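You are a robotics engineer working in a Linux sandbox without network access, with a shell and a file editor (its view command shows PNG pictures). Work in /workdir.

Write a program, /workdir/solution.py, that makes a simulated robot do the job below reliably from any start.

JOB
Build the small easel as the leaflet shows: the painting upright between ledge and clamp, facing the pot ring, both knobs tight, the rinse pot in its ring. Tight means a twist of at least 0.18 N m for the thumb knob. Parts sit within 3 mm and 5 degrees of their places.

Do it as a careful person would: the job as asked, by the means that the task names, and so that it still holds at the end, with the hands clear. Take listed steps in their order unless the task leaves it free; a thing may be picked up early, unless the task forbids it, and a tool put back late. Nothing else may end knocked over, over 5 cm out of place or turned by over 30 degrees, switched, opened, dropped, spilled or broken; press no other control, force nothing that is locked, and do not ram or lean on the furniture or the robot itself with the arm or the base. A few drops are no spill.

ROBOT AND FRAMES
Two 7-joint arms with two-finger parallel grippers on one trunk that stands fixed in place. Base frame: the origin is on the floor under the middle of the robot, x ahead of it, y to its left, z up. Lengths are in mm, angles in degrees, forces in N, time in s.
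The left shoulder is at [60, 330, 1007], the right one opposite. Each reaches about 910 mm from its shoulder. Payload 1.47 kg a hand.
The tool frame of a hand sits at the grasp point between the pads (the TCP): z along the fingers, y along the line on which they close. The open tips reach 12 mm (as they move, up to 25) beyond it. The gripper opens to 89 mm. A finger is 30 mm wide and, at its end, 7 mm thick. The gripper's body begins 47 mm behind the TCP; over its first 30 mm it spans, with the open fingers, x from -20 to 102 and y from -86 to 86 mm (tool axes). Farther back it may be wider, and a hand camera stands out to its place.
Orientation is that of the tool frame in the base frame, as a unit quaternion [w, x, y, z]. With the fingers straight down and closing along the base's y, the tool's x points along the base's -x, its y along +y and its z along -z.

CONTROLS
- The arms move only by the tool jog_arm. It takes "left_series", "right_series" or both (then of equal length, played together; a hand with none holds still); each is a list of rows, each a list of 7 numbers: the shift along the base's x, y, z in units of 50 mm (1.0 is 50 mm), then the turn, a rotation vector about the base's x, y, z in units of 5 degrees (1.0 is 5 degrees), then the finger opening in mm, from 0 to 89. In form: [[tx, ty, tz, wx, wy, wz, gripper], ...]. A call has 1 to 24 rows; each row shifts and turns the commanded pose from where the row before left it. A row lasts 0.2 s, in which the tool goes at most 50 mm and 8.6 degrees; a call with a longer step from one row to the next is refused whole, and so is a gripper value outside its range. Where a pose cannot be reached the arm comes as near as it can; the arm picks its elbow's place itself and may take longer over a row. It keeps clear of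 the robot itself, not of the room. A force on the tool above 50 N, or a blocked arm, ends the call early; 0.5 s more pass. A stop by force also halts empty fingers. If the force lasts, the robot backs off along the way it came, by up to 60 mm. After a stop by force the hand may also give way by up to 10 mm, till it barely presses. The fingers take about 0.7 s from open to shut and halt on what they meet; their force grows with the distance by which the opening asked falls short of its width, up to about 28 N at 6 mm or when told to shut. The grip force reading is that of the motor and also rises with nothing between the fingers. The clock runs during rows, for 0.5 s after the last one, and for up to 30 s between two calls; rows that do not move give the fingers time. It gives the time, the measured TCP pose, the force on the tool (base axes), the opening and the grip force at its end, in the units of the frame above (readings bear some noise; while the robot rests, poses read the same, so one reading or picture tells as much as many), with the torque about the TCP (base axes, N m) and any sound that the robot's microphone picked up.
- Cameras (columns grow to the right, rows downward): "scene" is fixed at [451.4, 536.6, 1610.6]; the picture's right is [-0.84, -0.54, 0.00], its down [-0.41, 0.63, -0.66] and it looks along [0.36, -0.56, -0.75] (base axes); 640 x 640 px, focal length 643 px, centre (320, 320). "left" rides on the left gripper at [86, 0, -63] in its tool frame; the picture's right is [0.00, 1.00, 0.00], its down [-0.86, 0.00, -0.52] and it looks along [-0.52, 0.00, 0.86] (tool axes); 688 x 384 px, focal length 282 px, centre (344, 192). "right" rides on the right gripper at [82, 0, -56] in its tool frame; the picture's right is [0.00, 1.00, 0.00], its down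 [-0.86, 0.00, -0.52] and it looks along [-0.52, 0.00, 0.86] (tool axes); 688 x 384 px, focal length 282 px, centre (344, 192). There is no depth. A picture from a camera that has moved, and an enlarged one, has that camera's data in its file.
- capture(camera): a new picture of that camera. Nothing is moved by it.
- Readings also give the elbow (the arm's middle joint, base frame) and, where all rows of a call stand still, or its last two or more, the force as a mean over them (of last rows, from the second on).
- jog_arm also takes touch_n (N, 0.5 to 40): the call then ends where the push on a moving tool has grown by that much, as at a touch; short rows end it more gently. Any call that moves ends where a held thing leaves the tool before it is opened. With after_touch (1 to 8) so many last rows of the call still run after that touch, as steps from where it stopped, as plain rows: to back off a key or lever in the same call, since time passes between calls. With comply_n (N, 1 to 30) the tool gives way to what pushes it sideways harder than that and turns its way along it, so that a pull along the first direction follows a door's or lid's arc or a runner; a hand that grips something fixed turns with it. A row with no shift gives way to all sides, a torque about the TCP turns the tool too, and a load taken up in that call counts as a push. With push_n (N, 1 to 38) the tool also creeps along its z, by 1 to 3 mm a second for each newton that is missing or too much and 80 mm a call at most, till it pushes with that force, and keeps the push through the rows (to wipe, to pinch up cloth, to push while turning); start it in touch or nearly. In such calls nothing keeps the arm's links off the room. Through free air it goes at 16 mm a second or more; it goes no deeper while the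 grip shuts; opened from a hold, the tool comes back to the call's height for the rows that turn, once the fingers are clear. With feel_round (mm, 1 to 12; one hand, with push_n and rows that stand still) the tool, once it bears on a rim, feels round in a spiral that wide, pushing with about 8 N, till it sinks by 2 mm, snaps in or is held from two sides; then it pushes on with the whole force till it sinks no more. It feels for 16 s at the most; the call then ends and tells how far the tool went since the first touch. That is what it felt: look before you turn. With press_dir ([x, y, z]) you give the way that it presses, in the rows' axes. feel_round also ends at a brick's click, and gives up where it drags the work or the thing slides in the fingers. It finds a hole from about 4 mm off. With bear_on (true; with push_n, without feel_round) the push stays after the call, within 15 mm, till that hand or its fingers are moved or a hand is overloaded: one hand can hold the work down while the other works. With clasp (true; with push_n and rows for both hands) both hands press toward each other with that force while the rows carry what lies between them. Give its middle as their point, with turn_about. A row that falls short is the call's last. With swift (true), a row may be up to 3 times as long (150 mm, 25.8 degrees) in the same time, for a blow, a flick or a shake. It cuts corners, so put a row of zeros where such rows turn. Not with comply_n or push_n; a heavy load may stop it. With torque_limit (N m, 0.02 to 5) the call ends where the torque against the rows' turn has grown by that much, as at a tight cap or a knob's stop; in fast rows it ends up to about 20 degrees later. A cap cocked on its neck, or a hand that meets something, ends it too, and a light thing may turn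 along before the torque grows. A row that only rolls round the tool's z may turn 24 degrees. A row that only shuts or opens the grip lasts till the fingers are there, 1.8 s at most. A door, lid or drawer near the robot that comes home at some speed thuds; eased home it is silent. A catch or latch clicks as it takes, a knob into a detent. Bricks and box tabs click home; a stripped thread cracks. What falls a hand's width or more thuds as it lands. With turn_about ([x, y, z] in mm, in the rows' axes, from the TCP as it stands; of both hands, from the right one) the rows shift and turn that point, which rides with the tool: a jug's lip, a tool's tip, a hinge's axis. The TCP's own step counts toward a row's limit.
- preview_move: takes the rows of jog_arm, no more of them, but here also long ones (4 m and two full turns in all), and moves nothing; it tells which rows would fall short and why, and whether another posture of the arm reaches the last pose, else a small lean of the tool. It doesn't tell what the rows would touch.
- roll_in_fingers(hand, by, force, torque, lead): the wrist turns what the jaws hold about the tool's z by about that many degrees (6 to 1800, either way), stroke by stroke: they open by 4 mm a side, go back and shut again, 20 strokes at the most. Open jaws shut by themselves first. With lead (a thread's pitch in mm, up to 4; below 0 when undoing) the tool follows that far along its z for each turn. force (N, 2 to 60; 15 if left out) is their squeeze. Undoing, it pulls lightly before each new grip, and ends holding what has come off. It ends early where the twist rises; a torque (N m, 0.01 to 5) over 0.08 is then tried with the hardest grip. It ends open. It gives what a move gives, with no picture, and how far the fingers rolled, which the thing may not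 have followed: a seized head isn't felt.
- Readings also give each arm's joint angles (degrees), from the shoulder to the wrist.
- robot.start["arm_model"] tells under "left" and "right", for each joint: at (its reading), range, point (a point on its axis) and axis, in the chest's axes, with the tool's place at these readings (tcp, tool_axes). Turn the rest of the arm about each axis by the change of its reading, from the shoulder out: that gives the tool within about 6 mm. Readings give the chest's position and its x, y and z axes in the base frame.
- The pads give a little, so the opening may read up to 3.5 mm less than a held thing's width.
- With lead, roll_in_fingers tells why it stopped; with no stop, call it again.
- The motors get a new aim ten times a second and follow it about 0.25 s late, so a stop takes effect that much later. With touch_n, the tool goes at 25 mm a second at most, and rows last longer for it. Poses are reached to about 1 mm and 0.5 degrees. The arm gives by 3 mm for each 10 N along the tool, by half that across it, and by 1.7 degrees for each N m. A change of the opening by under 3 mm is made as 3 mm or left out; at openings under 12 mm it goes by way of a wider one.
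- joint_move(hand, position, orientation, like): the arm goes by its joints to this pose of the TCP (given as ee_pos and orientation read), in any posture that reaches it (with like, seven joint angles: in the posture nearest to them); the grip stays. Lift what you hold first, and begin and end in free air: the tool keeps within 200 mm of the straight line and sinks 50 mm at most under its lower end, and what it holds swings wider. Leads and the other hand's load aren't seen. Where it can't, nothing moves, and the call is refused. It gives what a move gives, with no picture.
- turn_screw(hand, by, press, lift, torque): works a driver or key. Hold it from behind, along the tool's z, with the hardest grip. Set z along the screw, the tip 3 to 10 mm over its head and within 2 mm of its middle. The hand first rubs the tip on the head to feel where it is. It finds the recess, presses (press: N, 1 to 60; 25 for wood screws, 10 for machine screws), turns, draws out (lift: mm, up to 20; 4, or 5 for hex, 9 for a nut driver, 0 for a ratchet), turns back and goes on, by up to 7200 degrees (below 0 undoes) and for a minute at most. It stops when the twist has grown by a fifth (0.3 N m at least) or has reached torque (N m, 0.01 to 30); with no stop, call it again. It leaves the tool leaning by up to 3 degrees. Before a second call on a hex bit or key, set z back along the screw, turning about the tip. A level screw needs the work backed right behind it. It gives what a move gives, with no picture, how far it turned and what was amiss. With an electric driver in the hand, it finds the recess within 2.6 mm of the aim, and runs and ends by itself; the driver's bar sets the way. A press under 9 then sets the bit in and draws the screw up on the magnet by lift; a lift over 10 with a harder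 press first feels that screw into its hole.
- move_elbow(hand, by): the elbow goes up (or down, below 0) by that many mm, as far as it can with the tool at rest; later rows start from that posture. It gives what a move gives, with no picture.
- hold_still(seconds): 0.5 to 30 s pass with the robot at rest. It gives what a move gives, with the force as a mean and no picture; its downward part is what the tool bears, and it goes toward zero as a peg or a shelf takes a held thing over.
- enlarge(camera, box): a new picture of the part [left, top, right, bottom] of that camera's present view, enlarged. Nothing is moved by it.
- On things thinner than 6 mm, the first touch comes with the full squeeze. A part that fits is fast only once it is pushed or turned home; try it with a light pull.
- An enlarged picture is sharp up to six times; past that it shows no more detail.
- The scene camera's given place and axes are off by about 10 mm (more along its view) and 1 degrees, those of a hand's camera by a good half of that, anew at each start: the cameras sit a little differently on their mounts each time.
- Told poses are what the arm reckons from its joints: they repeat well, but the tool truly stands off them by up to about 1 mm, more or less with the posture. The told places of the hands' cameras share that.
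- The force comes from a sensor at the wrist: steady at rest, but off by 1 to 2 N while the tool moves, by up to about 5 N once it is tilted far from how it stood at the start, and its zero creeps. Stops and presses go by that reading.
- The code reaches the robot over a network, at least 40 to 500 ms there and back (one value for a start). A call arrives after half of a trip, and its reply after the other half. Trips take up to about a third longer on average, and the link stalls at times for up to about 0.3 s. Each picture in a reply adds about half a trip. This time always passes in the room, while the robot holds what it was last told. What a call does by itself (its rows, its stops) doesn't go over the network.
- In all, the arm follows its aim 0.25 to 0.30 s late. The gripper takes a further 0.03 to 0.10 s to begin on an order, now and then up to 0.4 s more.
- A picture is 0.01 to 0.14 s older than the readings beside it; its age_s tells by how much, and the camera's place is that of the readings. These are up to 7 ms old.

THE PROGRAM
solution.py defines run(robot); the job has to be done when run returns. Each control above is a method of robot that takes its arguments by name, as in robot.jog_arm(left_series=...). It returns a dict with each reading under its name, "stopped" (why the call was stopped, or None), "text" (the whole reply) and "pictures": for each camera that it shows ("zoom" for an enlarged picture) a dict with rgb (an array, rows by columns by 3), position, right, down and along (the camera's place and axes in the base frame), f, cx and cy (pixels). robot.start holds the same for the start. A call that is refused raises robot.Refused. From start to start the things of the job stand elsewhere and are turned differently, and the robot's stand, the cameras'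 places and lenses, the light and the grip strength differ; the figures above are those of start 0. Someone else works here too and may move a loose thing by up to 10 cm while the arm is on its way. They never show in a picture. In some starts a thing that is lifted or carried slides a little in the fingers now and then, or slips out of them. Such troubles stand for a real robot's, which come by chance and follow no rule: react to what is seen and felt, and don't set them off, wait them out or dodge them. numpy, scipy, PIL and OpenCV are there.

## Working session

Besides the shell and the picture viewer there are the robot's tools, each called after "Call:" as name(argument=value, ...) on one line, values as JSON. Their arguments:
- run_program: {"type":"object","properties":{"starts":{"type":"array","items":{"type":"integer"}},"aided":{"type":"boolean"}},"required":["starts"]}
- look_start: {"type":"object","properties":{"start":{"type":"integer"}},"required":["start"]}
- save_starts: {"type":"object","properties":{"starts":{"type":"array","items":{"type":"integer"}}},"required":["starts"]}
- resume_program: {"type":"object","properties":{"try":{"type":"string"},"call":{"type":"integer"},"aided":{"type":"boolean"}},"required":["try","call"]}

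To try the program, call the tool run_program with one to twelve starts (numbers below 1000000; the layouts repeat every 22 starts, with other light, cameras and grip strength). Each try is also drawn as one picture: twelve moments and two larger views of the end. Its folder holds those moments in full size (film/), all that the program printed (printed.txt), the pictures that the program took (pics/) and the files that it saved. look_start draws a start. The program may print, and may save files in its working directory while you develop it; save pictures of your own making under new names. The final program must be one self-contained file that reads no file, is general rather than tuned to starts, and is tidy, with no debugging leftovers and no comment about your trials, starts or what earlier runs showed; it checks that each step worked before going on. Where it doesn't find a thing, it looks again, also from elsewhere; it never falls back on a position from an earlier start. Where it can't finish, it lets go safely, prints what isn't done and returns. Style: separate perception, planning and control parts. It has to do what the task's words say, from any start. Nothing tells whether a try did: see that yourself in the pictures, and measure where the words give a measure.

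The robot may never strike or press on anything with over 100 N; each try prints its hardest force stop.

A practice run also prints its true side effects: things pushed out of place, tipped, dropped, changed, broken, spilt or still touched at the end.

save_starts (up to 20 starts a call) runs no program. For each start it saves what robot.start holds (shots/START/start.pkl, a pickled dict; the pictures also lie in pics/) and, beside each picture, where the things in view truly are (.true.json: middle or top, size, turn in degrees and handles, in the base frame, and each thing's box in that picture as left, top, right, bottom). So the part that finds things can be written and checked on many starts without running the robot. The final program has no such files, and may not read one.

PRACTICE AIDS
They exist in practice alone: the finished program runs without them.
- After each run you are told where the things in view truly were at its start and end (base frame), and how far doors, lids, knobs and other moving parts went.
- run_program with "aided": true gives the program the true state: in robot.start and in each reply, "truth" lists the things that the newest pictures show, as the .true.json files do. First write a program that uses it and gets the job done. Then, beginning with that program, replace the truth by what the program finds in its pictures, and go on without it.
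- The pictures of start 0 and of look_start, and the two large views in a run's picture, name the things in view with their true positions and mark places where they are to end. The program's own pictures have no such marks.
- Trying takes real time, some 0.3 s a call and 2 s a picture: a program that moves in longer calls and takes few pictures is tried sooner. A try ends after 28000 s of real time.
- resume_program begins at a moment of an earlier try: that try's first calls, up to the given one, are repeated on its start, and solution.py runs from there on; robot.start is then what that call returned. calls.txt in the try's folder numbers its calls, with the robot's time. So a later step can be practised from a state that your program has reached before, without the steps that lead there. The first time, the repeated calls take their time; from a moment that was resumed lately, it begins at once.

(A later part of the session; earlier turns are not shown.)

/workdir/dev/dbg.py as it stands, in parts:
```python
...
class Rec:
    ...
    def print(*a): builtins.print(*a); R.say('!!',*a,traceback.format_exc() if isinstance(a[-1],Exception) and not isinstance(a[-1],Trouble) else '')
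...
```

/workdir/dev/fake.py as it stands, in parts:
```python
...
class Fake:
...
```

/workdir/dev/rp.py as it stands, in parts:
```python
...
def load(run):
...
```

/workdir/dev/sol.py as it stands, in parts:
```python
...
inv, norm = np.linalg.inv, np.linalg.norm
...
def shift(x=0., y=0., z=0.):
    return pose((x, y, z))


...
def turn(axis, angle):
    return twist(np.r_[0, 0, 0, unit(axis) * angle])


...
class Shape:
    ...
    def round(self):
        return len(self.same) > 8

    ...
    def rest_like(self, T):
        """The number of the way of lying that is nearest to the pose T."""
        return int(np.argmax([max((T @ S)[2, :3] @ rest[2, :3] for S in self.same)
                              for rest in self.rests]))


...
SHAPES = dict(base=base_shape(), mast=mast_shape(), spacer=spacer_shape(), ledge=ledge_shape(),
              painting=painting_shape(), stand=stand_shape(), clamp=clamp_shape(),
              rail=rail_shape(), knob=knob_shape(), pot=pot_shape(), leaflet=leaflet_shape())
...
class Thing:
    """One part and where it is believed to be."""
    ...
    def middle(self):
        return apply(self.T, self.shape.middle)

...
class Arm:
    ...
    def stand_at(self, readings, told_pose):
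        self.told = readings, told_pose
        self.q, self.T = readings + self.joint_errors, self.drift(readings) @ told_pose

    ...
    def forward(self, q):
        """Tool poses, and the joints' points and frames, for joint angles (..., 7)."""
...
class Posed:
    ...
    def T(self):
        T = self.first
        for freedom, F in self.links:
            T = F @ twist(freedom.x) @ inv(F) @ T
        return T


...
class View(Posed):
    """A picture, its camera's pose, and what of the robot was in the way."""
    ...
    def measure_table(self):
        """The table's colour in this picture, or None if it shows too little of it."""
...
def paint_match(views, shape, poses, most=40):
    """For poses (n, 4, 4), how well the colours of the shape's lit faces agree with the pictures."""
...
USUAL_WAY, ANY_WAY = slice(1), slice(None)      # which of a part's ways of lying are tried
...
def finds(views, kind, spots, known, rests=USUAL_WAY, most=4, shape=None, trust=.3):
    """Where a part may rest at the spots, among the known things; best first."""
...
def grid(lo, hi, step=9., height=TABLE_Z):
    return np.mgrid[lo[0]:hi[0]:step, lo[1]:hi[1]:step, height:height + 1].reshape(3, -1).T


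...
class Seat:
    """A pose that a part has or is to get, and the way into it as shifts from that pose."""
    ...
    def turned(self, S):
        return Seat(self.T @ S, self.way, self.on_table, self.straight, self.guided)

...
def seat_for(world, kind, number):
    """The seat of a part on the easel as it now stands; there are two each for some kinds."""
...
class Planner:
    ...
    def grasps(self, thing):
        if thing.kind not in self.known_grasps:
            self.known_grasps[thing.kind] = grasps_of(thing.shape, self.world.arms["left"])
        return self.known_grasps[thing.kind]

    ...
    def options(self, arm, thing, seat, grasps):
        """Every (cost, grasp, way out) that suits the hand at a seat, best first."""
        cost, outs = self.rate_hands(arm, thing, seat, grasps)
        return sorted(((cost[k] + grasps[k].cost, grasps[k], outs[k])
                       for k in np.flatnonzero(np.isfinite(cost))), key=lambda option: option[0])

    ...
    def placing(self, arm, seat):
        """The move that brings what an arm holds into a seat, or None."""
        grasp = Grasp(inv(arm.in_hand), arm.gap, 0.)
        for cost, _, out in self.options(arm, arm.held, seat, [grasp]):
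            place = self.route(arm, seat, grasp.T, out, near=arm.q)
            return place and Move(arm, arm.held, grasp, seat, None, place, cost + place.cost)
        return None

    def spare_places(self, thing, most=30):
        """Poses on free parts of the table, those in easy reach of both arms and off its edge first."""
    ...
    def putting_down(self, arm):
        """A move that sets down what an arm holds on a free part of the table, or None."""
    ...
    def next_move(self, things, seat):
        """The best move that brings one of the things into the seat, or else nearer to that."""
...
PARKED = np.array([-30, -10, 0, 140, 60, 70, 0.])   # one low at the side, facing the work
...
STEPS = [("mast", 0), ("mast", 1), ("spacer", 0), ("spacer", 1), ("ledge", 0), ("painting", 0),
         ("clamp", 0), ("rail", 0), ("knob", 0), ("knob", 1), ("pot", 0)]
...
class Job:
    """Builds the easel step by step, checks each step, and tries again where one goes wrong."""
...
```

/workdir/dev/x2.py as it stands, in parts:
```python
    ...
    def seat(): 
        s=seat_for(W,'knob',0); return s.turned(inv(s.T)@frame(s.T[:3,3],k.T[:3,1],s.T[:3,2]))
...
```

View /workdir/runs/041_start112/film.png

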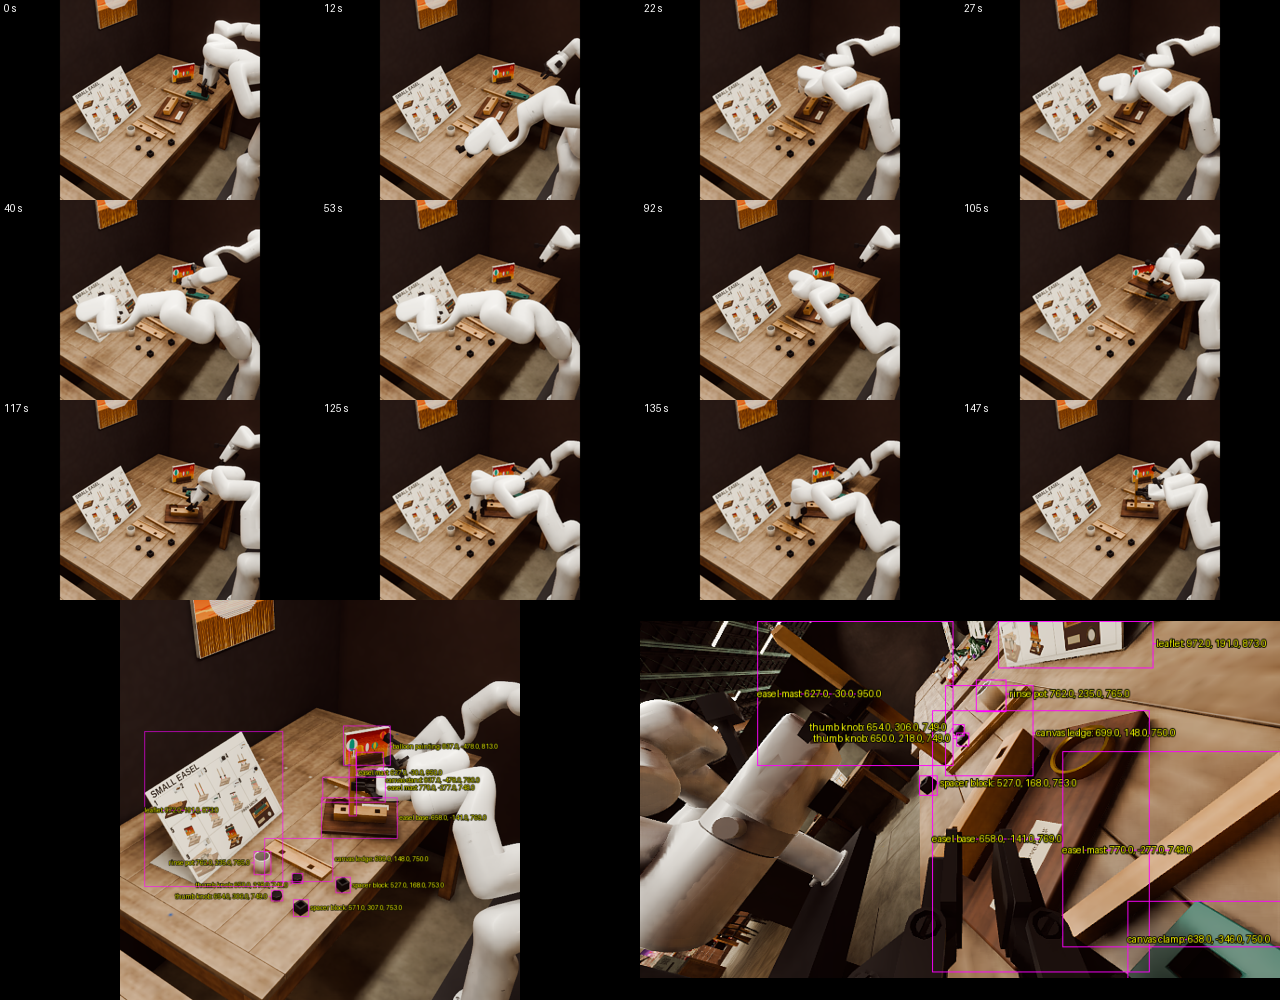

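View /workdir/runs/041_start111/film.png

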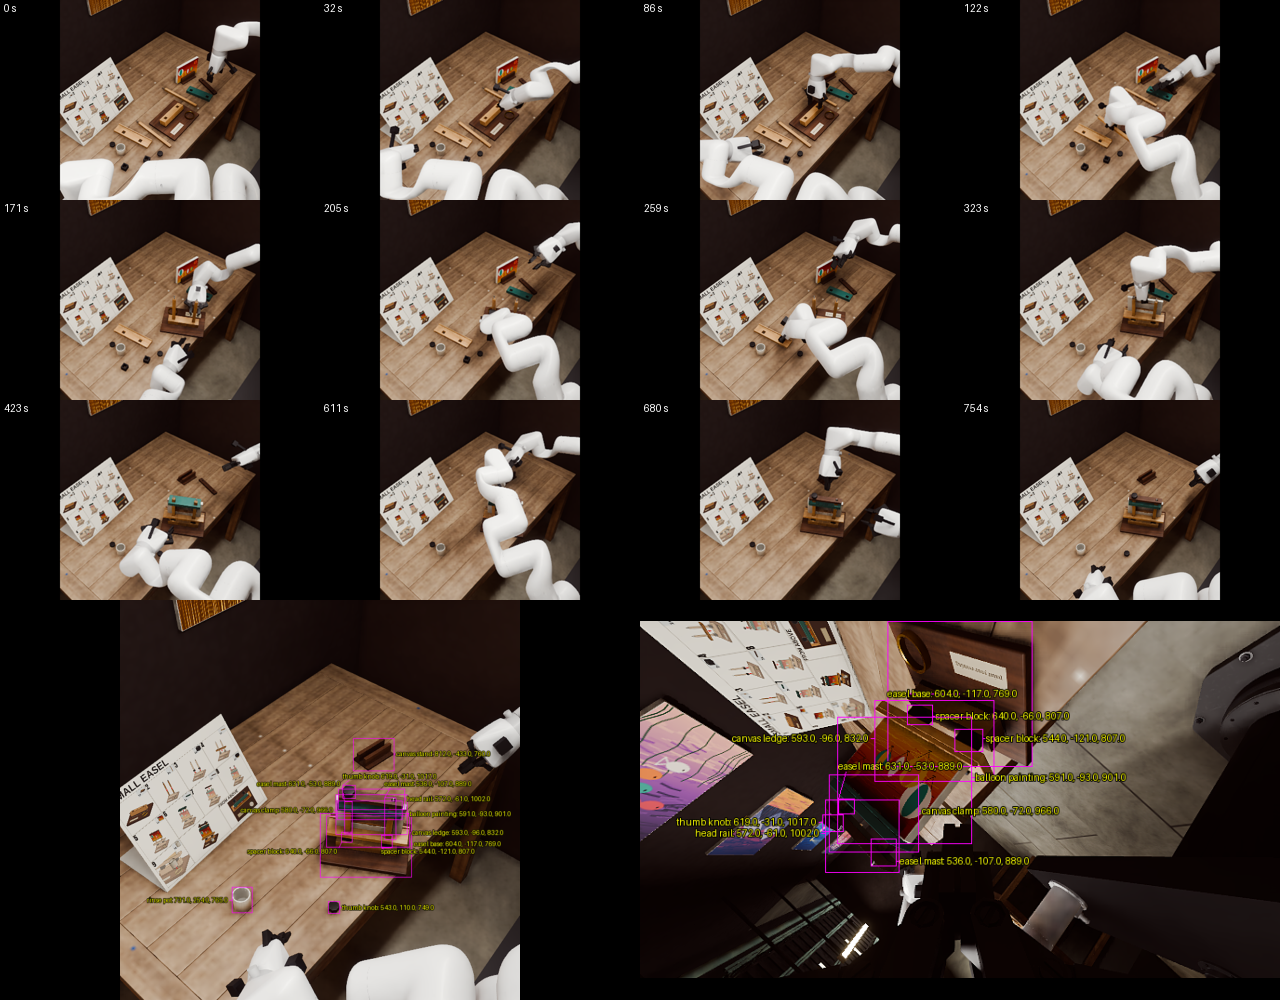

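```bash
cd /workdir/dev; cat src/45_ways.py | tail -n +1 | sed -n '/def route_balls/,$p'; cat src/50_control.py; cat dbg.py; cat f2.py; cat fake.py
```

```text
    def route_balls(self, arm, route, gap=FULL_GAP):
        """Balls that cover an arm all along a route."""
        balls = np.concatenate([arm.link_balls(route.postures),
                                carried(route.poses, arm.hand_balls(gap))], 1).reshape(-1, 4)
        return balls[balls[:, 3] > 7]

    def lookout(self, arm, target, worth, distances=(300,), avoid=None, elevations=(20, 35, 50, 70)):
        """The best posture from which the arm's camera sees the target.

        `worth` rates a camera pose; the arm keeps off the balls `avoid`.
        """
        poses = np.array([self.aiming(arm, target, heading(azimuth) + Z * np.tan(np.radians(elevation)),
                                      distance, roll, dip)
                          for azimuth in range(0, 360, 20) for elevation in elevations
                          for distance in distances
                          for roll, dip in ((0, 25), (-50, 25), (50, 25), (0, 10))])
        cost, hand = stretch_cost(arm, poses), arm.load_balls()
        poses, cost = poses[cost < 2], cost[cost < 2]
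        balls = carried(poses, hand[hand[:, 3] > 7])
        free = clearance(balls, self.world.boxes()) > 40
        if avoid is not None:
            free &= gap_between(balls, avoid) > 45
        rated = sorted(((c / 2 - worth(T @ arm.lens), k) for k, (T, c) in enumerate(zip(poses, cost))
                        if free[k]))
        best = (np.inf, None)
        for guess, k in rated[:60]:
            if guess > best[0] - .2:
                break
            found = self.chain(arm, [poses[k]], near=arm.q)
            if found and guess + found[1] / 2 < best[0]:
                links = arm.link_balls(found[0][0])
                if avoid is None or gap_between(links, avoid) > 35:
                    best = (guess + found[1] / 2, found[0][0])
        return best[1]

    def watching(self, move):
        """The posture in which the other arm best sees a move's end and is out of its way; or None."""
        arm, seat = move.arm, move.seat
        target, T = entry_of(move.thing, seat), move.place.poses[0]
        hand = np.vstack([carried(T, arm.hand_balls(move.grasp.width)),
                          arm.link_balls(move.place.postures[0])])
        boxes = self.world.solids(without=[move.thing])
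        points = target + np.array(list(itertools.product((-25, 0, 25), repeat=3)))
        own = unit(apply(T @ arm.lens, (0, 0, 0)) - target)

        def worth(C):
            v = unit(C[:3, 3] - target)
            return (4 * (1 - hidden(points, C[:3, 3], boxes, hand).mean())
                    + 1.5 * norm(np.cross(v, own)) - 1.5 * abs(v[2] - .45))
        avoid = np.vstack([self.route_balls(arm, move.place), arm.balls()]
                          + ([self.route_balls(arm, move.pick)] if move.pick else [])
                          + ([np.r_[apply(T, Z * -95), 115]] if seat.straight else []))
        return self.lookout(self.world.arms[OTHER[arm.name]], target, worth, (280, 350), avoid)

    def working_places(self, base):
        """Free places for the base, best first, from which both arms reach all along the masts."""
        others = self.world.standing(without=self.world.going_with(base))
        boxes = [b for thing in others for b in thing.boxes()]
        handles = np.array([np.r_[thing.middle, 8 if thing.shape.radius > 60 else 20] for thing in others])
        rim = apply(shift(z=8), [(x, y, 0) for x in np.linspace(-120, 120, 25) for y in (-92, 92)]
                    + [(x, y, 0) for x in (-120, -60, 0, 60, 120) for y in np.linspace(-92, 92, 19)])
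        rated = []
        for x, y, yaw in itertools.product(range(575, 636, 10), range(-140, -39, 6), range(0, 31, 5)):
            T = shift(x, y, TABLE_Z) @ turn(Z, yaw)
            edge = apply(T, rim)
            room = box_distances(edge, boxes).min()
            elbow_room = (box_distances(handles[:, :3], base.boxes(T)).min(1) - handles[:, 3]).min()
            overhang = self.world.table_edge - edge[:, 0].min()
            far_knob = T @ MAST_FRAME @ shift(MAST_X, 4, MAST_TIP + 25) @ turn(X, 179)
            cost = (3 * min(stretch_cost(arm, far_knob) for arm in self.world.arms.values())
                    + ((step_between(WORKING_PLACE, T)[[0, 1, 5]] / (15, 25, 8)) ** 2).sum()
                    + (max(0, 16 - room) / 4) ** 2 + (max(0, 36 - elbow_room) / 5) ** 2
                    + (max(0, overhang - 10) / 12) ** 2)
            if room > 6 and np.isfinite(cost):
                rated.append((cost, T))
        return [T for _, T in sorted(rated, key=lambda place: place[0])]


# ======================================================================================
# Control
# ======================================================================================
REST = np.array([-10, -20, 0, 125, 0, 50, 0.])      # a posture above and short of the table
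PARKED = np.array([-30, -10, 0, 140, 60, 70, 0.])   # one low at the side, facing the work


class Refusal(Trouble):
    """The robot would not take an order."""


def tool_pose(reply, hand):
    w, x, y, z = reply[hand + "_orientation"]
    return pose(reply[hand + "_ee_pos"], Rotation.from_quat([x, y, z, w]).as_matrix())


class Control:
    """Sends orders to the robot and keeps the world's arms up to date."""

    def __init__(self, robot):
        self.robot, start = robot, robot.start
        self.world = World({
            hand: Arm(hand, start["arm_model"][hand], start["chest position"],
                      inv(tool_pose(start, hand)) @ camera_pose(start["pictures"][hand]))
            for hand in HANDS})
        self.planner = Planner(self.world)
        self.asked_gap = dict.fromkeys(HANDS, FULL_GAP)
        self.note(start)

    def note(self, reply):
        for hand, arm in self.world.arms.items():
            if hand + "_ee_pos" in reply:
                arm.stand_at(np.array(reply[hand + "_joint angles"]), tool_pose(reply, hand))
                arm.gap = float(np.clip(reply[hand + "_finger_gap"], 0, FULL_GAP))
                arm.force = np.array(reply[hand + "_wrist_force"])
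                if arm.held and not arm.lost_hold():
                    self.world.carry(arm.held, arm.T @ arm.in_hand)

    def call(self, name, **arguments):
        try:
            reply = getattr(self.robot, name)(**arguments)
        except self.robot.Refused as refusal:
            raise Refusal(f"{name} refused: {refusal}") from None
        self.note(reply)
        for arm in self.world.arms.values():
            if arm.lost_hold():
                raise Trouble(f"the {arm.held.kind} slipped out of the {arm.name} hand")
        return reply

    def go(self, arm, goal, room=None):
        """Moves an arm through free air to a posture; the other arm makes way where it must.

        `room` is balls that cover what the arm needs there.
        """
        other = self.world.arms[OTHER[arm.name]]
        if room is None:
            room = np.vstack([arm.link_balls(goal), carried(arm.forward(goal)[0], arm.load_balls())])
        if gap_between(other.balls(), room) < 25:
            self.travel(other, REST)
        if not (self.travel(arm, goal) or self.travel(other, REST) and self.travel(arm, goal)):
            raise Trouble(f"no free way for the {arm.name} arm")

    def travel(self, arm, goal):
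        """Follows a free way to a posture; tells whether there was one."""
        for _ in range(4):
            way = [] if np.abs(goal - arm.q).max() < 1 else self.planner.way(arm, goal)
            if way is None:
                break
            if all(self.swing(arm, q) for q in way):
                return True
            if max(apart(arm.T, arm.forward(goal)[0])) < 3 and np.abs(goal - arm.q).max() < 30:
                return True     # the robot chose a posture of its own, close to the one asked
            if self.planner.barred(arm, goal):
                break
        return False

    def swing(self, arm, q):
        """Moves straight in the joints, by halves if it is refused; tells whether the arm got there."""
        readings = q - arm.joint_errors
        T = arm.forward(readings)[0]
        x, y, z, w = Rotation.from_matrix(T[:3, :3]).as_quat()
        try:
            reply = self.call("joint_move", hand=arm.name, position=T[:3, 3].tolist(),
                              orientation=[w, x, y, z], like=readings.tolist())
        except Refusal:
            if np.abs(q - arm.q).max() > 30:
                return self.swing(arm, (arm.q + q) / 2) and self.swing(arm, q)
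            self.planner.bar(arm, q)
            return False
        if reply["stopped"]:
            raise Trouble(f"the {arm.name} arm was stopped: {reply['stopped']}")
        return np.abs(arm.q - q).max() < 15

    def rows(self, arm, rows, **options):
        """Plays rows of (shift, turn, opening); tells why they were cut short, if they were."""
        for k in range(0, len(rows), 24):
            series = (np.array(rows[k:k + 24]) / [50, 50, 50, 5, 5, 5, 1]).tolist()
            reply = self.call("jog_arm", **{arm.name + "_series": series}, **options)
            if reply["stopped"]:
                return reply["stopped"]
        return None

    def glide(self, arm, *poses, pace=20., gap=None, **options):
        """Moves the tool along straight lines through the poses, `pace` mm to a row."""
        if gap is not None:
            self.asked_gap[arm.name] = float(np.clip(gap, 0, FULL_GAP))
        rows = []
        for A, B in zip((arm.T,) + poses, poses):
            step = step_between(A, B)
            n = int(max(norm(step[:3]) / pace, norm(step[3:]) / min(pace / 2, 7))) + 1
            rows += [np.r_[step / n, self.asked_gap[arm.name]]] * n
        return self.rows(arm, rows, **options)

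    def grip(self, arm, gap):
        self.asked_gap[arm.name] = float(np.clip(gap, 0, FULL_GAP))
        self.rows(arm, [np.r_[np.zeros(6), self.asked_gap[arm.name]]])

    def close_on(self, arm, thing, grasp):
        """Shuts the fingers on a part; they centre and square it. Tells whether they hold it."""
        off = step_between(np.eye(4), inv(thing.T @ grasp.T) @ arm.T) * [1, 0, 1, 0, 1, 0]
        self.grip(arm, 0)
        if not -(9 if thing.kind == "painting" else 3.5) < arm.gap - grasp.width < 3:
            return False
        arm.held, arm.held_gap, arm.in_hand = thing, arm.gap, inv(grasp.T @ twist(off))
        self.world.carry(thing, arm.T @ arm.in_hand)
        thing.place = None
        return True

    def release(self, arm, gap):
        arm.held = None
        self.grip(arm, gap)


# ---------------- dev wrapper ----------------
import pickle, os, time, traceback, builtins
np.set_printoptions(precision=1, suppress=True, linewidth=200)
KIND={'easel base':'base','easel mast':'mast','spacer block':'spacer','canvas ledge':'ledge','balloon painting':'painting','canvas clamp':'clamp','head rail':'rail','rinse pot':'pot','thumb knob':'knob','canvas stand':'stand'}
OPT={}
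def flat_truth(tr):
    if isinstance(tr,dict):
        if 'things' in tr: return tr['things']
        return [t for v in tr.values() for t in flat_truth(v)]
    return list(tr or [])
class Rec:
    def __init__(s,robot,n=0):
        s.r=robot; s.start=robot.start; s.Refused=robot.Refused; s.n=n; s.log=open('log.txt','w'); s.f=open('rec.pkl','wb'); s.truth=[]; s.t=0
        s.keep('start',{},robot.start)
    def keep(s,name,k,r):
        d={a:b for a,b in r.items() if a!='pictures'}; d['pictures']={c:{a:(b if a!='rgb' else np.shape(b)) for a,b in p.items()} for c,p in (r.get('pictures') or {}).items()}
        pickle.dump(('call',s.n,name,k,d),s.f); s.f.flush()
        if r.get('pictures') and r.get('truth'):
            new=flat_truth(r['truth']); s.truth=[(s.n,t) for t in new]+[(n,t) for n,t in s.truth if n>s.n-3]
    def say(s,*a): builtins.print(*a,file=s.log); s.log.flush()
    def __getattr__(s,name):
        def call(**k):
            if name=='roll_in_fingers' and OPT.get('skip_roll'): return {'stopped':'skipped twist','text':'','fingers rolled':2200}
            try: r=getattr(s.r,name)(**k)
            except s.Refused as e: s.say('  REFUSED',name,np.array(k.get('like',0)),np.array(k.get('position',0)),str(e)[:200]); raise
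            s.n+=1; s.keep(name,k,r); s.t=r.get('time',s.t)
            h=k.get('hand') or ('left' if 'left_series' in k else 'right')
            a={a:(b if not a.endswith('series') else (len(b),np.round(np.sum(b,0)*[50,50,50,5,5,5,1/len(b)],1).tolist())) for a,b in k.items() if a not in('like','orientation','position','press_dir')}
            if name in('capture','enlarge'): s.say(' ',s.n,name,k['camera']); return r
            extra=[l[:260] for l in r['text'].split('\n') if not l.startswith(('left_','right_','time','chest','stopped')) and 'joints allow' not in l and l.strip()][:4]
            s.say(' ',s.n,name[:5],h[0],*[b if x.endswith('series') else f'{x}={b}' for x,b in a.items() if x!='hand'],np.array(k['like']).round() if 'like' in k else '','dq%.0f'%np.abs(np.array(k['like'])-r[h+'_joint angles']).max() if 'like' in k else '','t=%.0f'%s.t,'p',r.get(h+'_ee_pos'),'F',r.get(h+'_wrist_force'),'g',r.get(h+'_finger_gap'),('STOP '+r['stopped'][:110]) if r['stopped'] else '',extra or '')
            return r
        return call
def state_of(j):
    w=j.world
    return dict(arms={h:{k:(v if k!='held' else None) for k,v in a.__dict__.items()} for h,a in w.arms.items()},things=[(t.kind,t.T.copy(),t.place) for t in w.things],
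        held={h:(w.things.index(a.held) if a.held in w.things else None) for h,a in w.arms.items()},world={k:v for k,v in w.__dict__.items() if k not in('arms','things')},gaps=dict(j.control.asked_gap),tight=set(j.tight),used=j.eyes.used,
        first={c:{**p,'rgb':np.shape(p['rgb'])} for c,p in j.eyes.first_pictures.items()})
def job_from(st,robot):
    w=World({}); w.__dict__.update(st['world'])
    for h,d in st['arms'].items():
        a=Arm.__new__(Arm); a.joint_errors=np.zeros(7); a.told=(d['q'],d['T']); a.__dict__.update(d); w.arms[h]=a
    for k,T,p in st['things']:
        t=Thing(k,T.copy()); t.place=p; w.things.append(t)
    for h,i in st['held'].items(): w.arms[h].held=None if i is None else w.things[i]
    c=Control.__new__(Control); c.robot=robot; c.world=w; c.planner=Planner(w); c.asked_gap=dict(st['gaps'])
    e=Eyes.__new__(Eyes); e.control,e.world,e.planner,e.used=c,w,c.planner,st['used']; e.base_lost=False; e.first_pictures={k:{**p,'rgb':np.zeros(p['rgb'],np.uint8)} for k,p in st['first'].items()}
    j=Job.__new__(Job); j.control,j.world,j.planner,j.eyes=c,w,c.planner,e; j.tight=set(st.get('tight',())); j.easel_spot=w.one('base').middle if w.things else np.full(3,np.inf)
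    return j
def versus(R,t):
    ts=[x for n,x in R.truth if KIND.get(x['name'])==t.kind]
    if not ts: return '%s %s'%(t.kind,t.middle)
    x=min(ts,key=lambda x:norm(np.array(x['centre'])-t.middle)); k=2 if t.kind=='mast' and abs(t.T[2,2])<.5 else 0
    return '%s %s err %s yaw %.1f/%s tilt %.1f/%s'%(t.kind,t.middle,t.middle-x['centre'],yaw_of(t.T[:,k])-90*(k==2),x['yaw'],np.degrees(np.arccos(min(1,abs(t.T[2,2])))),x.get('tilt'))
def instrument(j,R):
    global print, fit
    def print(*a): builtins.print(*a); R.say('!!',*a,traceback.format_exc() if isinstance(a[-1],Exception) and not isinstance(a[-1],Trouble) else '')
    plain=fit; last=[]
    def fit(views,models,*a,**k):
        plain(views,models,*a,**k); last[:]=models
    def enc(a):
        return ('things',[j.world.things.index(x) for x in a]) if isinstance(a,list) else ('arm',a.name) if isinstance(a,Arm) else ('thing',j.world.things.index(a)) if isinstance(a,Thing) and a in j.world.things else ('val',a)
    def wrap(obj,name,after=None,snap=True):
        f=getattr(obj,name)
        def g(*a,**k):
            if snap: pickle.dump(('state',R.n,name,[enc(x) for x in a],state_of(j)),R.f); R.f.flush()
            t=time.process_time()
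            if name in('mount','place_base','recover','find_missing','adjust'): R.say('==',name,*[x for x in a],'call',R.n,'t=%.0f'%R.t)
            r=f(*a,**k)
            if after: R.say('#',name,after(r,*a),'cpu %.1f'%(time.process_time()-t))
            return r
        setattr(obj,name,g)
    sup=lambda: ' '.join('%s:%.2f/%d'%(m.thing.kind[:3],m.support,m.seen) for m in last)
    W=j.world
    offs=lambda: ' '.join('%s%s'%(t.kind[:3],j.offset(t)) for t in W.things if t.mounted and t.kind in('painting','clamp'))
    tr=lambda: ' '.join(versus(R,t) for t in W.things if t.mounted and t.kind in('painting','clamp'))
    wrap(j.eyes,'survey',lambda r:'edge %s '%W.table_edge+' '.join('%s %s'%(c,step_between(np.eye(4),E)) for c,E in W.lens_errors.items())+' dq '+' '.join(str(a.joint_errors.round(2).tolist()) for a in W.arms.values())+''.join('\n#    %s'%versus(R,t) for t in W.things))
    wrap(j.eyes,'find_missing',lambda r,*a:W.missing())
    wrap(j.eyes,'before_pick',lambda r,arm,t:versus(R,t))
    wrap(j.eyes,'before_placing',lambda r,arm,p:versus(R,arm.held)+' | '+sup())
    wrap(j.eyes,'after_placing',lambda r,arm,t:'%s %s | %s | %d %s'%(r,versus(R,t),sup(),0,offs()))
    wrap(j.eyes,'between_fingers',lambda r,arm,t:'%s %s'%(r,sup()))
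    wrap(j.eyes,'find_on_easel',lambda r,k,n:'%s %s %s'%(k,n,W.seated(k,n) and versus(R,W.seated(k,n))))
    wrap(j.eyes,'inspect',lambda r,a:'%s | %s | %s\n#    %s'%([t.kind for t in r],sup(),offs(),tr()))
    wrap(j,'level',lambda r,*a:r,False); wrap(j,'nudge',lambda r,*a:a[1:],False); wrap(j,'work_down',lambda r,*a:a[2],False)
    wrap(j.eyes,'find_stud',lambda r,t,v:versus(R,t),False)
    wrap(j,'adjust',lambda r,t:t.kind); wrap(j,'feel_for_stud',lambda r,*a:r,False); wrap(j,'tighten',lambda r,*a:r,False); wrap(j,'start_thread',lambda r,*a:r,False)
    wrap(j,'mount'); wrap(j,'place_base',lambda r:'%s %s'%(r,versus(R,W.one('base')))); wrap(j,'recover')
    wrap(j,'lower',lambda r,arm,seat,*a:'height %.1f lateral %s'%(r,apply(inv(seat.T),arm.held.T[:3,3])[:2]),False)
    wrap(j.planner,'next_move',lambda m,*a:'%s %s cost %.1f table %s hook %s toolz %s -> %s'%(m.arm.name,m.thing.middle,m.cost,m.seat.on_table,m.hook,m.pick.poses[0][:3,2].round(2).tolist(),m.place.poses[0][:3,2].round(2).tolist()),False)
def run(robot):
    if 'resume' in OPT:
        n,st=pickle.load(open(OPT['resume'],'rb')); R=Rec(robot,n); j=job_from(st,R); j.control.note(robot.start); j.eyes.survey=lambda: None
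    else: R=Rec(robot); j=Job(R)
    instrument(j,R)
    try: (OPT.get('main') or Job.run)(j)
    except Exception:
        R.say(traceback.format_exc()); builtins.print(traceback.format_exc()[-500:])
    import resource; R.say('END t=%.0f cpu %.0f mem %d'%(R.t,time.process_time(),resource.getrusage(0).ru_maxrss//1024))
# job logic on the kinematic fake, vision stubbed
import sys; from fake import *
import traceback,os
class Eyes0:
    def __init__(s,c,n): s.world=c.world; s.n=n
    def survey(s):
        s.world.things=world_of(s.n).things+[Thing('leaflet',shift(865,200,740)@turn(Z,-90))]; s.world.unseen=[]; s.world.one('base').place=0
    base_lost=False
    def inspect(s,t): return []
    def __getattr__(s,k): return lambda *a,**kw: True
def main(n):
    f=Fake(n); f.roll_in_fingers=lambda **k: f.reply(stopped='twist',**{'fingers rolled':2200}); j=Job(f); j.feel_for_stud=lambda arm,seat: j.lower(arm,seat)<5; j.work_down=lambda *a:None; j.start_thread=lambda *a:True; j.eyes=Eyes0(j.control,n); out=[]
    co=j.control.close_on; rel=j.control.release
    def close_on(arm,thing,grasp): f.width[arm.name]=grasp.width; return co(arm,thing,grasp)
    def release(arm,gap): f.width[arm.name]=0; return rel(arm,gap)
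    j.control.close_on=close_on; j.control.release=release
    pk=j.pick
    def pick(m):
        out.append('%s%s%s:%s%.0f'%(m.thing.kind[:3],'>' if m.seat.on_table else '','^%.0f'%np.degrees(np.arccos(unit(m.pick.poses[-1][:3,3]-m.pick.poses[-3][:3,3])[2])) if m.hook else '',m.arm.name[0],m.cost)+(str(m.seat.T[:2,3].round())+'r%d w%d'%(m.thing.shape.rest_like(m.seat.T),m.grasp.width) if m.seat.on_table and m.thing.kind!='base' else '')); return pk(m)
    rl=j.planner.relay
    def relay(thing,seat,*lim):
        t=time.time(); m=rl(thing,seat,*lim); out.append('[relay %s %.0fs]'%(thing.kind,time.time()-t))
        if not m and not lim:
            P=j.planner; print('NO RELAY',n,thing.kind,thing.middle,j.world.one('base').T[:2,3],yaw_of(j.world.one('base').T[:,0]),{a.name:(len(P.options(a,thing,Seat(thing.T),P.grasps(thing))),len(P.options(a,thing,seat,P.grasps(thing)))) for a in j.world.arms.values()})
        return m
    j.planner.relay=relay
    wy=j.planner.way
    def way(arm,goal):
        t=time.time(); r=wy(arm,goal)
        if r is None:
            print('NOWAY',n,arm.name,arm.held and arm.held.kind,arm.q,goal,arm.T[:3,3],arm.T[:3,2],arm.forward(goal)[0][:3,3],j.planner.room(arm,np.array([arm.q,goal])),'%.0fs'%(time.time()-t))
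            pickle.dump((j.world,arm.name,goal),open(f'/tmp/noway{n}.pkl','wb'))
        return r
    j.planner.way=way
    lv=j.leave
    def leave(m,number,travel=0):
        if m.thing.kind=='knob': out.append('J7=%.0f'%(m.arm.q[6]*m.arm.sense))
        lv(m,number,travel)
        if 'adj' in os.environ: out.append('adj+' if j.planner.adjusting(m.thing,seat_for(j.world,m.thing.kind,number)) else 'ADJ-')
    j.leave=leave
    nd=j.planner.nudging
    def nudging(*a):
        r=nd(*a); out.append('n:%s%.1f'%(r[0].name[0],r[1].cost) if r else 'NUDGE-'); return r
    j.planner.nudging=nudging
    def all_nudges():
        s=seat_for(j.world,'painting',0)
        for side in(1,-1): j.nudge(s,(side*90,0,60),-side*X,(40,55,70),0,6)
        j.nudge(s,(0,-7,100),Y,(25,40,55),2.5,2.5); j.nudge(seat_for(j.world,'clamp',0),(0,-31.7,20),Y-Z,(0,),3,4); return True
    j.look_over=all_nudges
    if 'shift' in os.environ:
        rng=np.random.default_rng(n+int(os.environ['shift'])); k=rng.integers(0,10); mt=j.mount; done=[]
        def mount(*step):
            if step==STEPS[k] and not done:
                done.append(1); b=j.world.one('base'); others=j.world.boxes(without=j.world.going_with(b))[1:]
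                for _ in range(500):
                    v=heading(rng.uniform(0,360))*rng.uniform(40,100); T=moved(b.T,v)
                    if clearance(carried(T,b.shape.balls),others)>5 and T[0,3]>560: j.world.carry(b,T); out.append('SHIFT%s'%v.round()); break
            return mt(*step)
        j.mount=mount
    if 'flip' in os.environ:
        rng=np.random.default_rng(n+int(os.environ['flip'])); mt=j.mount; done=[]
        def mount(*step):
            if step[0] in BRIDGES and step not in done:
                done.append(step); b=j.world.one(step[0]); others=j.world.boxes(without=[b])[1:]; k=rng.integers(1,4)
                for _ in range(500):
                    T=shift(*(b.middle[:2]+rng.uniform(-70,70,2)),TABLE_Z)@turn(Z,yaw_of(b.T[:,0])+rng.normal()*35)@b.shape.rests[k]; B=carried(T,b.shape.balls)
                    if clearance(B,others)>2 and B[:,0].min()>490: b.T=T; out.append('FLIP%d'%k); break
            return mt(*step)
        j.mount=mount; del STEPS[7:]
    j.pick=pick; t=time.time()
    try: j.run()
    except KeyError: pass
    except Exception: print(traceback.format_exc()[-900:])
    print(n,j.world.one('base').T[:2,3],round(yaw_of(j.world.one('base').T[:,0])),*out,'calls',f.n,'sim %.0f real %.0f'%(f.t,time.time()-t),flush=True)
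for n in map(int,sys.argv[1:]): main(n)
# kinematic stand-in for the robot, for offline checks of plans
from off import *
class Fake:
    class Refused(Exception): pass
    def __init__(s,n):
        s.start=pickle.load(open(f'/workdir/shots/{n}/start.pkl','rb')); s.w=world_of(n); s.t=0; s.n=0
        s.gap={h:89. for h in HANDS}; s.start['truth']=truth(n); s.width={h:0 for h in HANDS}
    def reply(s,**k):
        r=dict(stopped=None,text='',time=s.t,pictures=s.start['pictures'],truth=s.start['truth']); s.n+=1
        for h,a in s.w.arms.items():
            T=a.forward(a.q)[0]; x,y,z,w=Rotation.from_matrix(T[:3,:3]).as_quat()
            r.update({h+'_ee_pos':T[:3,3],h+'_orientation':[w,x,y,z],h+'_joint angles':a.q.copy(),h+'_finger_gap':max(s.gap[h],s.width[h]),h+'_wrist_force':[0,0,0],h+'_ft_torque':[0,0,0]})
        r.update(k); return r
    def joint_move(s,hand,position,orientation,like):
        a=s.w.arms[hand]; s.t+=1.2+np.abs(a.q-like).max()/70; a.q=np.array(like); return s.reply()
    def jog_arm(s,left_series=None,right_series=None,**k):
        for h,rows in(('left',left_series),('right',right_series)):
            a=s.w.arms[h]
            for r in rows or []:
                T=a.forward(a.q)[0]; G=pose(T[:3,3]+np.array(r[:3])*50,twist(np.r_[0,0,0,np.array(r[3:6])*5])[:3,:3]@T[:3,:3])
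                q,ok=a.follow(a.q[None],G); a.q=q[0]; s.gap[h]=r[6]; s.t+=max(.2,norm(r[:3])*2 if 'touch_n' in k else 0)
                if not ok[0]: print('jog falls short',h,a.q)
        s.t+=.6; return s.reply()
    def capture(s,camera): return s.reply()
    def hold_still(s,seconds): s.t+=seconds; return s.reply()
```

```bash
cd /workdir/dev; export OMP_NUM_THREADS=1 OPENBLAS_NUM_THREADS=1; ps aux --sort=-%cpu | head -4 | cut -c1-150; cat > t67.py <<'E'
from fake import *
import sys
def lie(kind,x,y,yaw,k=0): return Thing(kind,shift(x,y,740)@turn(Z,yaw)@SHAPES[kind].rests[k])
j=Job(Fake(1)); W,P=j.world,j.planner; W.unseen=[]
if sys.argv[1]=='knob':
    b=Thing('base',shift(604,-117,740)@turn(Z,30)); b.place=0; W.things=[b,lie('pot',731,254,0),lie('stand',812,-433,-99),Thing('leaflet',shift(865,200,740)@turn(Z,-90))]
    for kind,n in STEPS[:9]:
        t=Thing(kind,seat_for(W,kind,n).T); t.place=n; W.things.append(t)
    for k in (1,2,0):
        t=lie('knob',543,110,25,k); W.things.append(t)
        for step in range(4):
            t0=time.time()
            try: m=P.next_move([t],seat_for(W,'knob',1))
            except Trouble as x: print(k,step,x,'%.0fs'%(time.time()-t0),{a.name:len(P.options(a,t,Seat(t.T),P.grasps(t))) for a in W.arms.values()},flush=True); break
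            print(k,step,m.arm.name,m.seat.on_table,t.shape.rest_like(m.seat.T),m.seat.T[:3,3].round(),round(m.cost,1),'%.0fs'%(time.time()-t0),flush=True)
            if not m.seat.on_table: break
            t.T=m.seat.T
        W.things.remove(t)
else:
    b=Thing('base',shift(605,-110,740)@turn(Z,29)); b.place=0; m0=lie('mast',684,72,-8)
    W.things=[b,m0,lie('spacer',527,168,-111),lie('mast',770,-277,0),lie('spacer',571,307,-101),lie('ledge',699,148,-3),lie('painting',837,-478,-125),lie('clamp',638,-346,11),lie('rail',638,-471,-21),lie('pot',762,235,0),lie('knob',650,218,0),lie('knob',654,306,0),lie('stand',837,-478,-125),Thing('leaflet',shift(895,191,740)@turn(Z,-86))]
    m=P.next_move([m0],seat_for(W,'mast',0)); a=m.arm; a.q=m.place.postures[0]; a.T=m.place.poses[0]; a.held,a.in_hand,a.gap=m0,inv(m.grasp.T),16; m0.T=a.T@a.in_hand
    b.T=shift(658,-141,740)@turn(Z,29); t0=time.time()
    print(a.name,'places',len(P.spare_places(m0,120)),'%.1fs'%(time.time()-t0)); d=P.putting_down(a); print('down',d and d.seat.T[:3,3],'%.1fs'%(time.time()-t0))
    print('placing',[bool(P.placing(a,seat_for(W,'mast',0).turned(S))) for S in m0.shape.same])
E
(timeout 40 python3 t67.py mast > /tmp/mast.txt 2>&1 &); timeout 40 python3 t67.py knob; cat /tmp/mast.txt
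```

```text
USER       PID %CPU %MEM    VSZ   RSS TTY      STAT START   TIME COMMAND
root         1  0.4  0.3  69160 16164 ?        S<Ll Dec26   6:19 /process_api --firecracker-init --addr 0.0.0.0:2024 --max-ws-buffer-size 32768 --bloc
root     22307  0.1  0.0      0     0 ?        I    19:50   0:00 [kdamond.0]
left places 0 0.2s
down None 0.3s
placing [True, False, False, True]
```

```bash
cd /workdir/runs/041_start111/pics; python3 -c "
import cv2,numpy as np
a=[cv2.imread(f) for f in ('410_left.png','412_right.png','413_zoom.png')]
a=[cv2.resize(i,(int(i.shape[1]*560/i.shape[0]),560)) for i in a]; cv2.imwrite('/tmp/a.png',np.hstack([a[0],a[2]]))"
```

```text
(no output)
```

View /tmp/a.png

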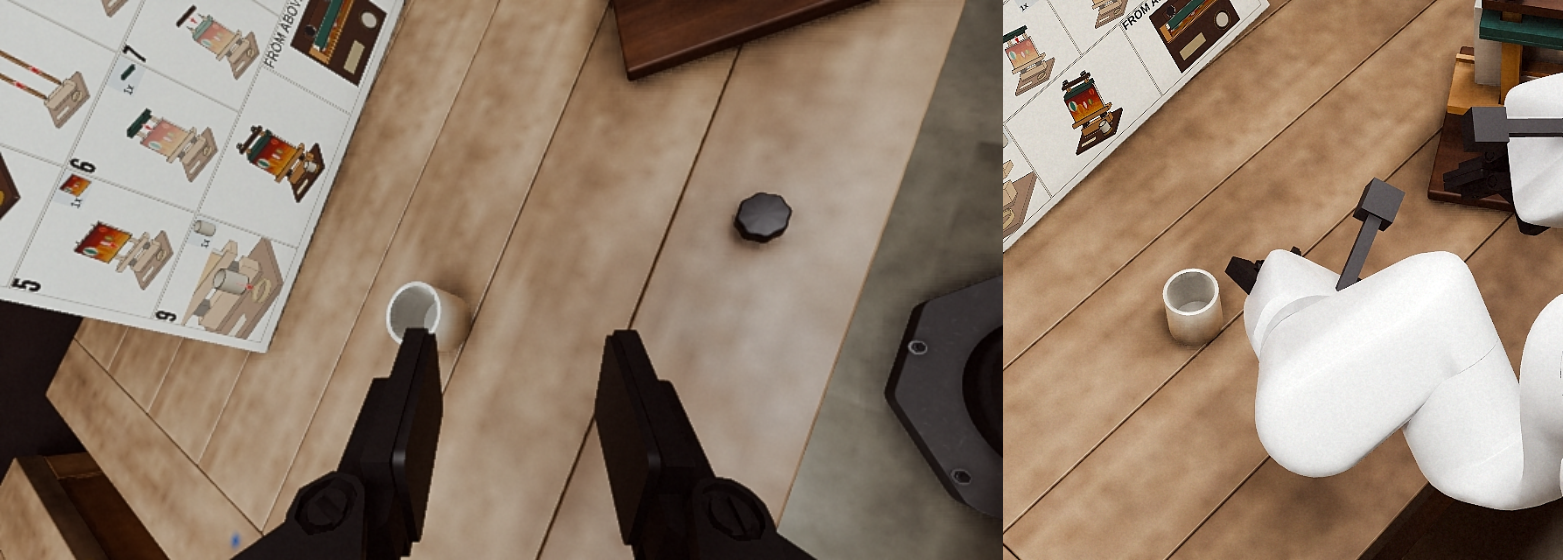

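```bash
cd /workdir/dev; export OMP_NUM_THREADS=1 OPENBLAS_NUM_THREADS=1; cat > t68.py <<'E'
from fake import *
import json
j=Job(Fake(1)); W=j.world; W.unseen=[]
for a in W.arms.values(): a.stand_at(PARKED,a.forward(PARKED)[0])
for f,cam in (('410_left','left'),('412_right','right')):
    p=json.load(open(f'/workdir/runs/041_start111/pics/{f}.json')); p=p.get('camera',p) if isinstance(p.get('camera'),dict) else p
    p['rgb']=cv2.imread(f'/workdir/runs/041_start111/pics/{f}.png')[...,::-1]
    v=View(p,cam,W); v.boxes,v.balls=[],np.zeros((0,4)); v.table_colour=v.measure_table()
    fs=finds([v],'knob',grid((520,85),(570,135),5),[],ANY_WAY)
    print(f,' | '.join('r%d w%.2f q%.2f s%.2f p%.2f %s'%(x.thing.shape.rest_like(x.thing.T),*x[:3],paint_match([v],x.thing.shape,x.thing.T[None])[0],x.thing.middle.round()) for x in fs[:6]),flush=True)
E
(timeout 25 python3 t68.py > /tmp/k.txt 2>&1 &); sed -i 's/for k in (1,2,0)/for k in map(int,sys.argv[2:])/' t67.py; timeout 25 python3 t67.py knob 0 2; cat /tmp/k.txt
```

```text
0 0 left False 0 [ 524.  -88. 1009.] 1.5 2s
410_left r1 w0.18 q0.57 s0.80 p0.86 [535. 100. 749.] | r2 w0.18 q0.64 s0.61 p0.80 [535. 100. 754.] | r2 w0.18 q0.57 s0.77 p0.79 [532. 107. 754.] | r2 w0.16 q0.54 s0.79 p0.79 [535. 108. 754.] | r1 w0.15 q0.52 s0.80 p0.93 [533. 100. 749.] | r0 w0.14 q0.57 s0.52 p0.85 [535. 107. 749.]
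412_right r0 w0.22 q0.77 s0.48 p0.92 [547. 116. 749.] | r0 w0.21 q0.76 s0.46 p0.92 [547. 116. 749.] | r2 w0.18 q0.62 s0.64 p0.81 [549. 113. 754.] | r1 w0.15 q0.54 s0.76 p0.82 [547. 115. 749.] | r2 w0.15 q0.53 s0.79 p0.80 [544. 118. 754.] | r2 w0.12 q0.58 s0.51 p0.81 [552. 115. 754.]
```

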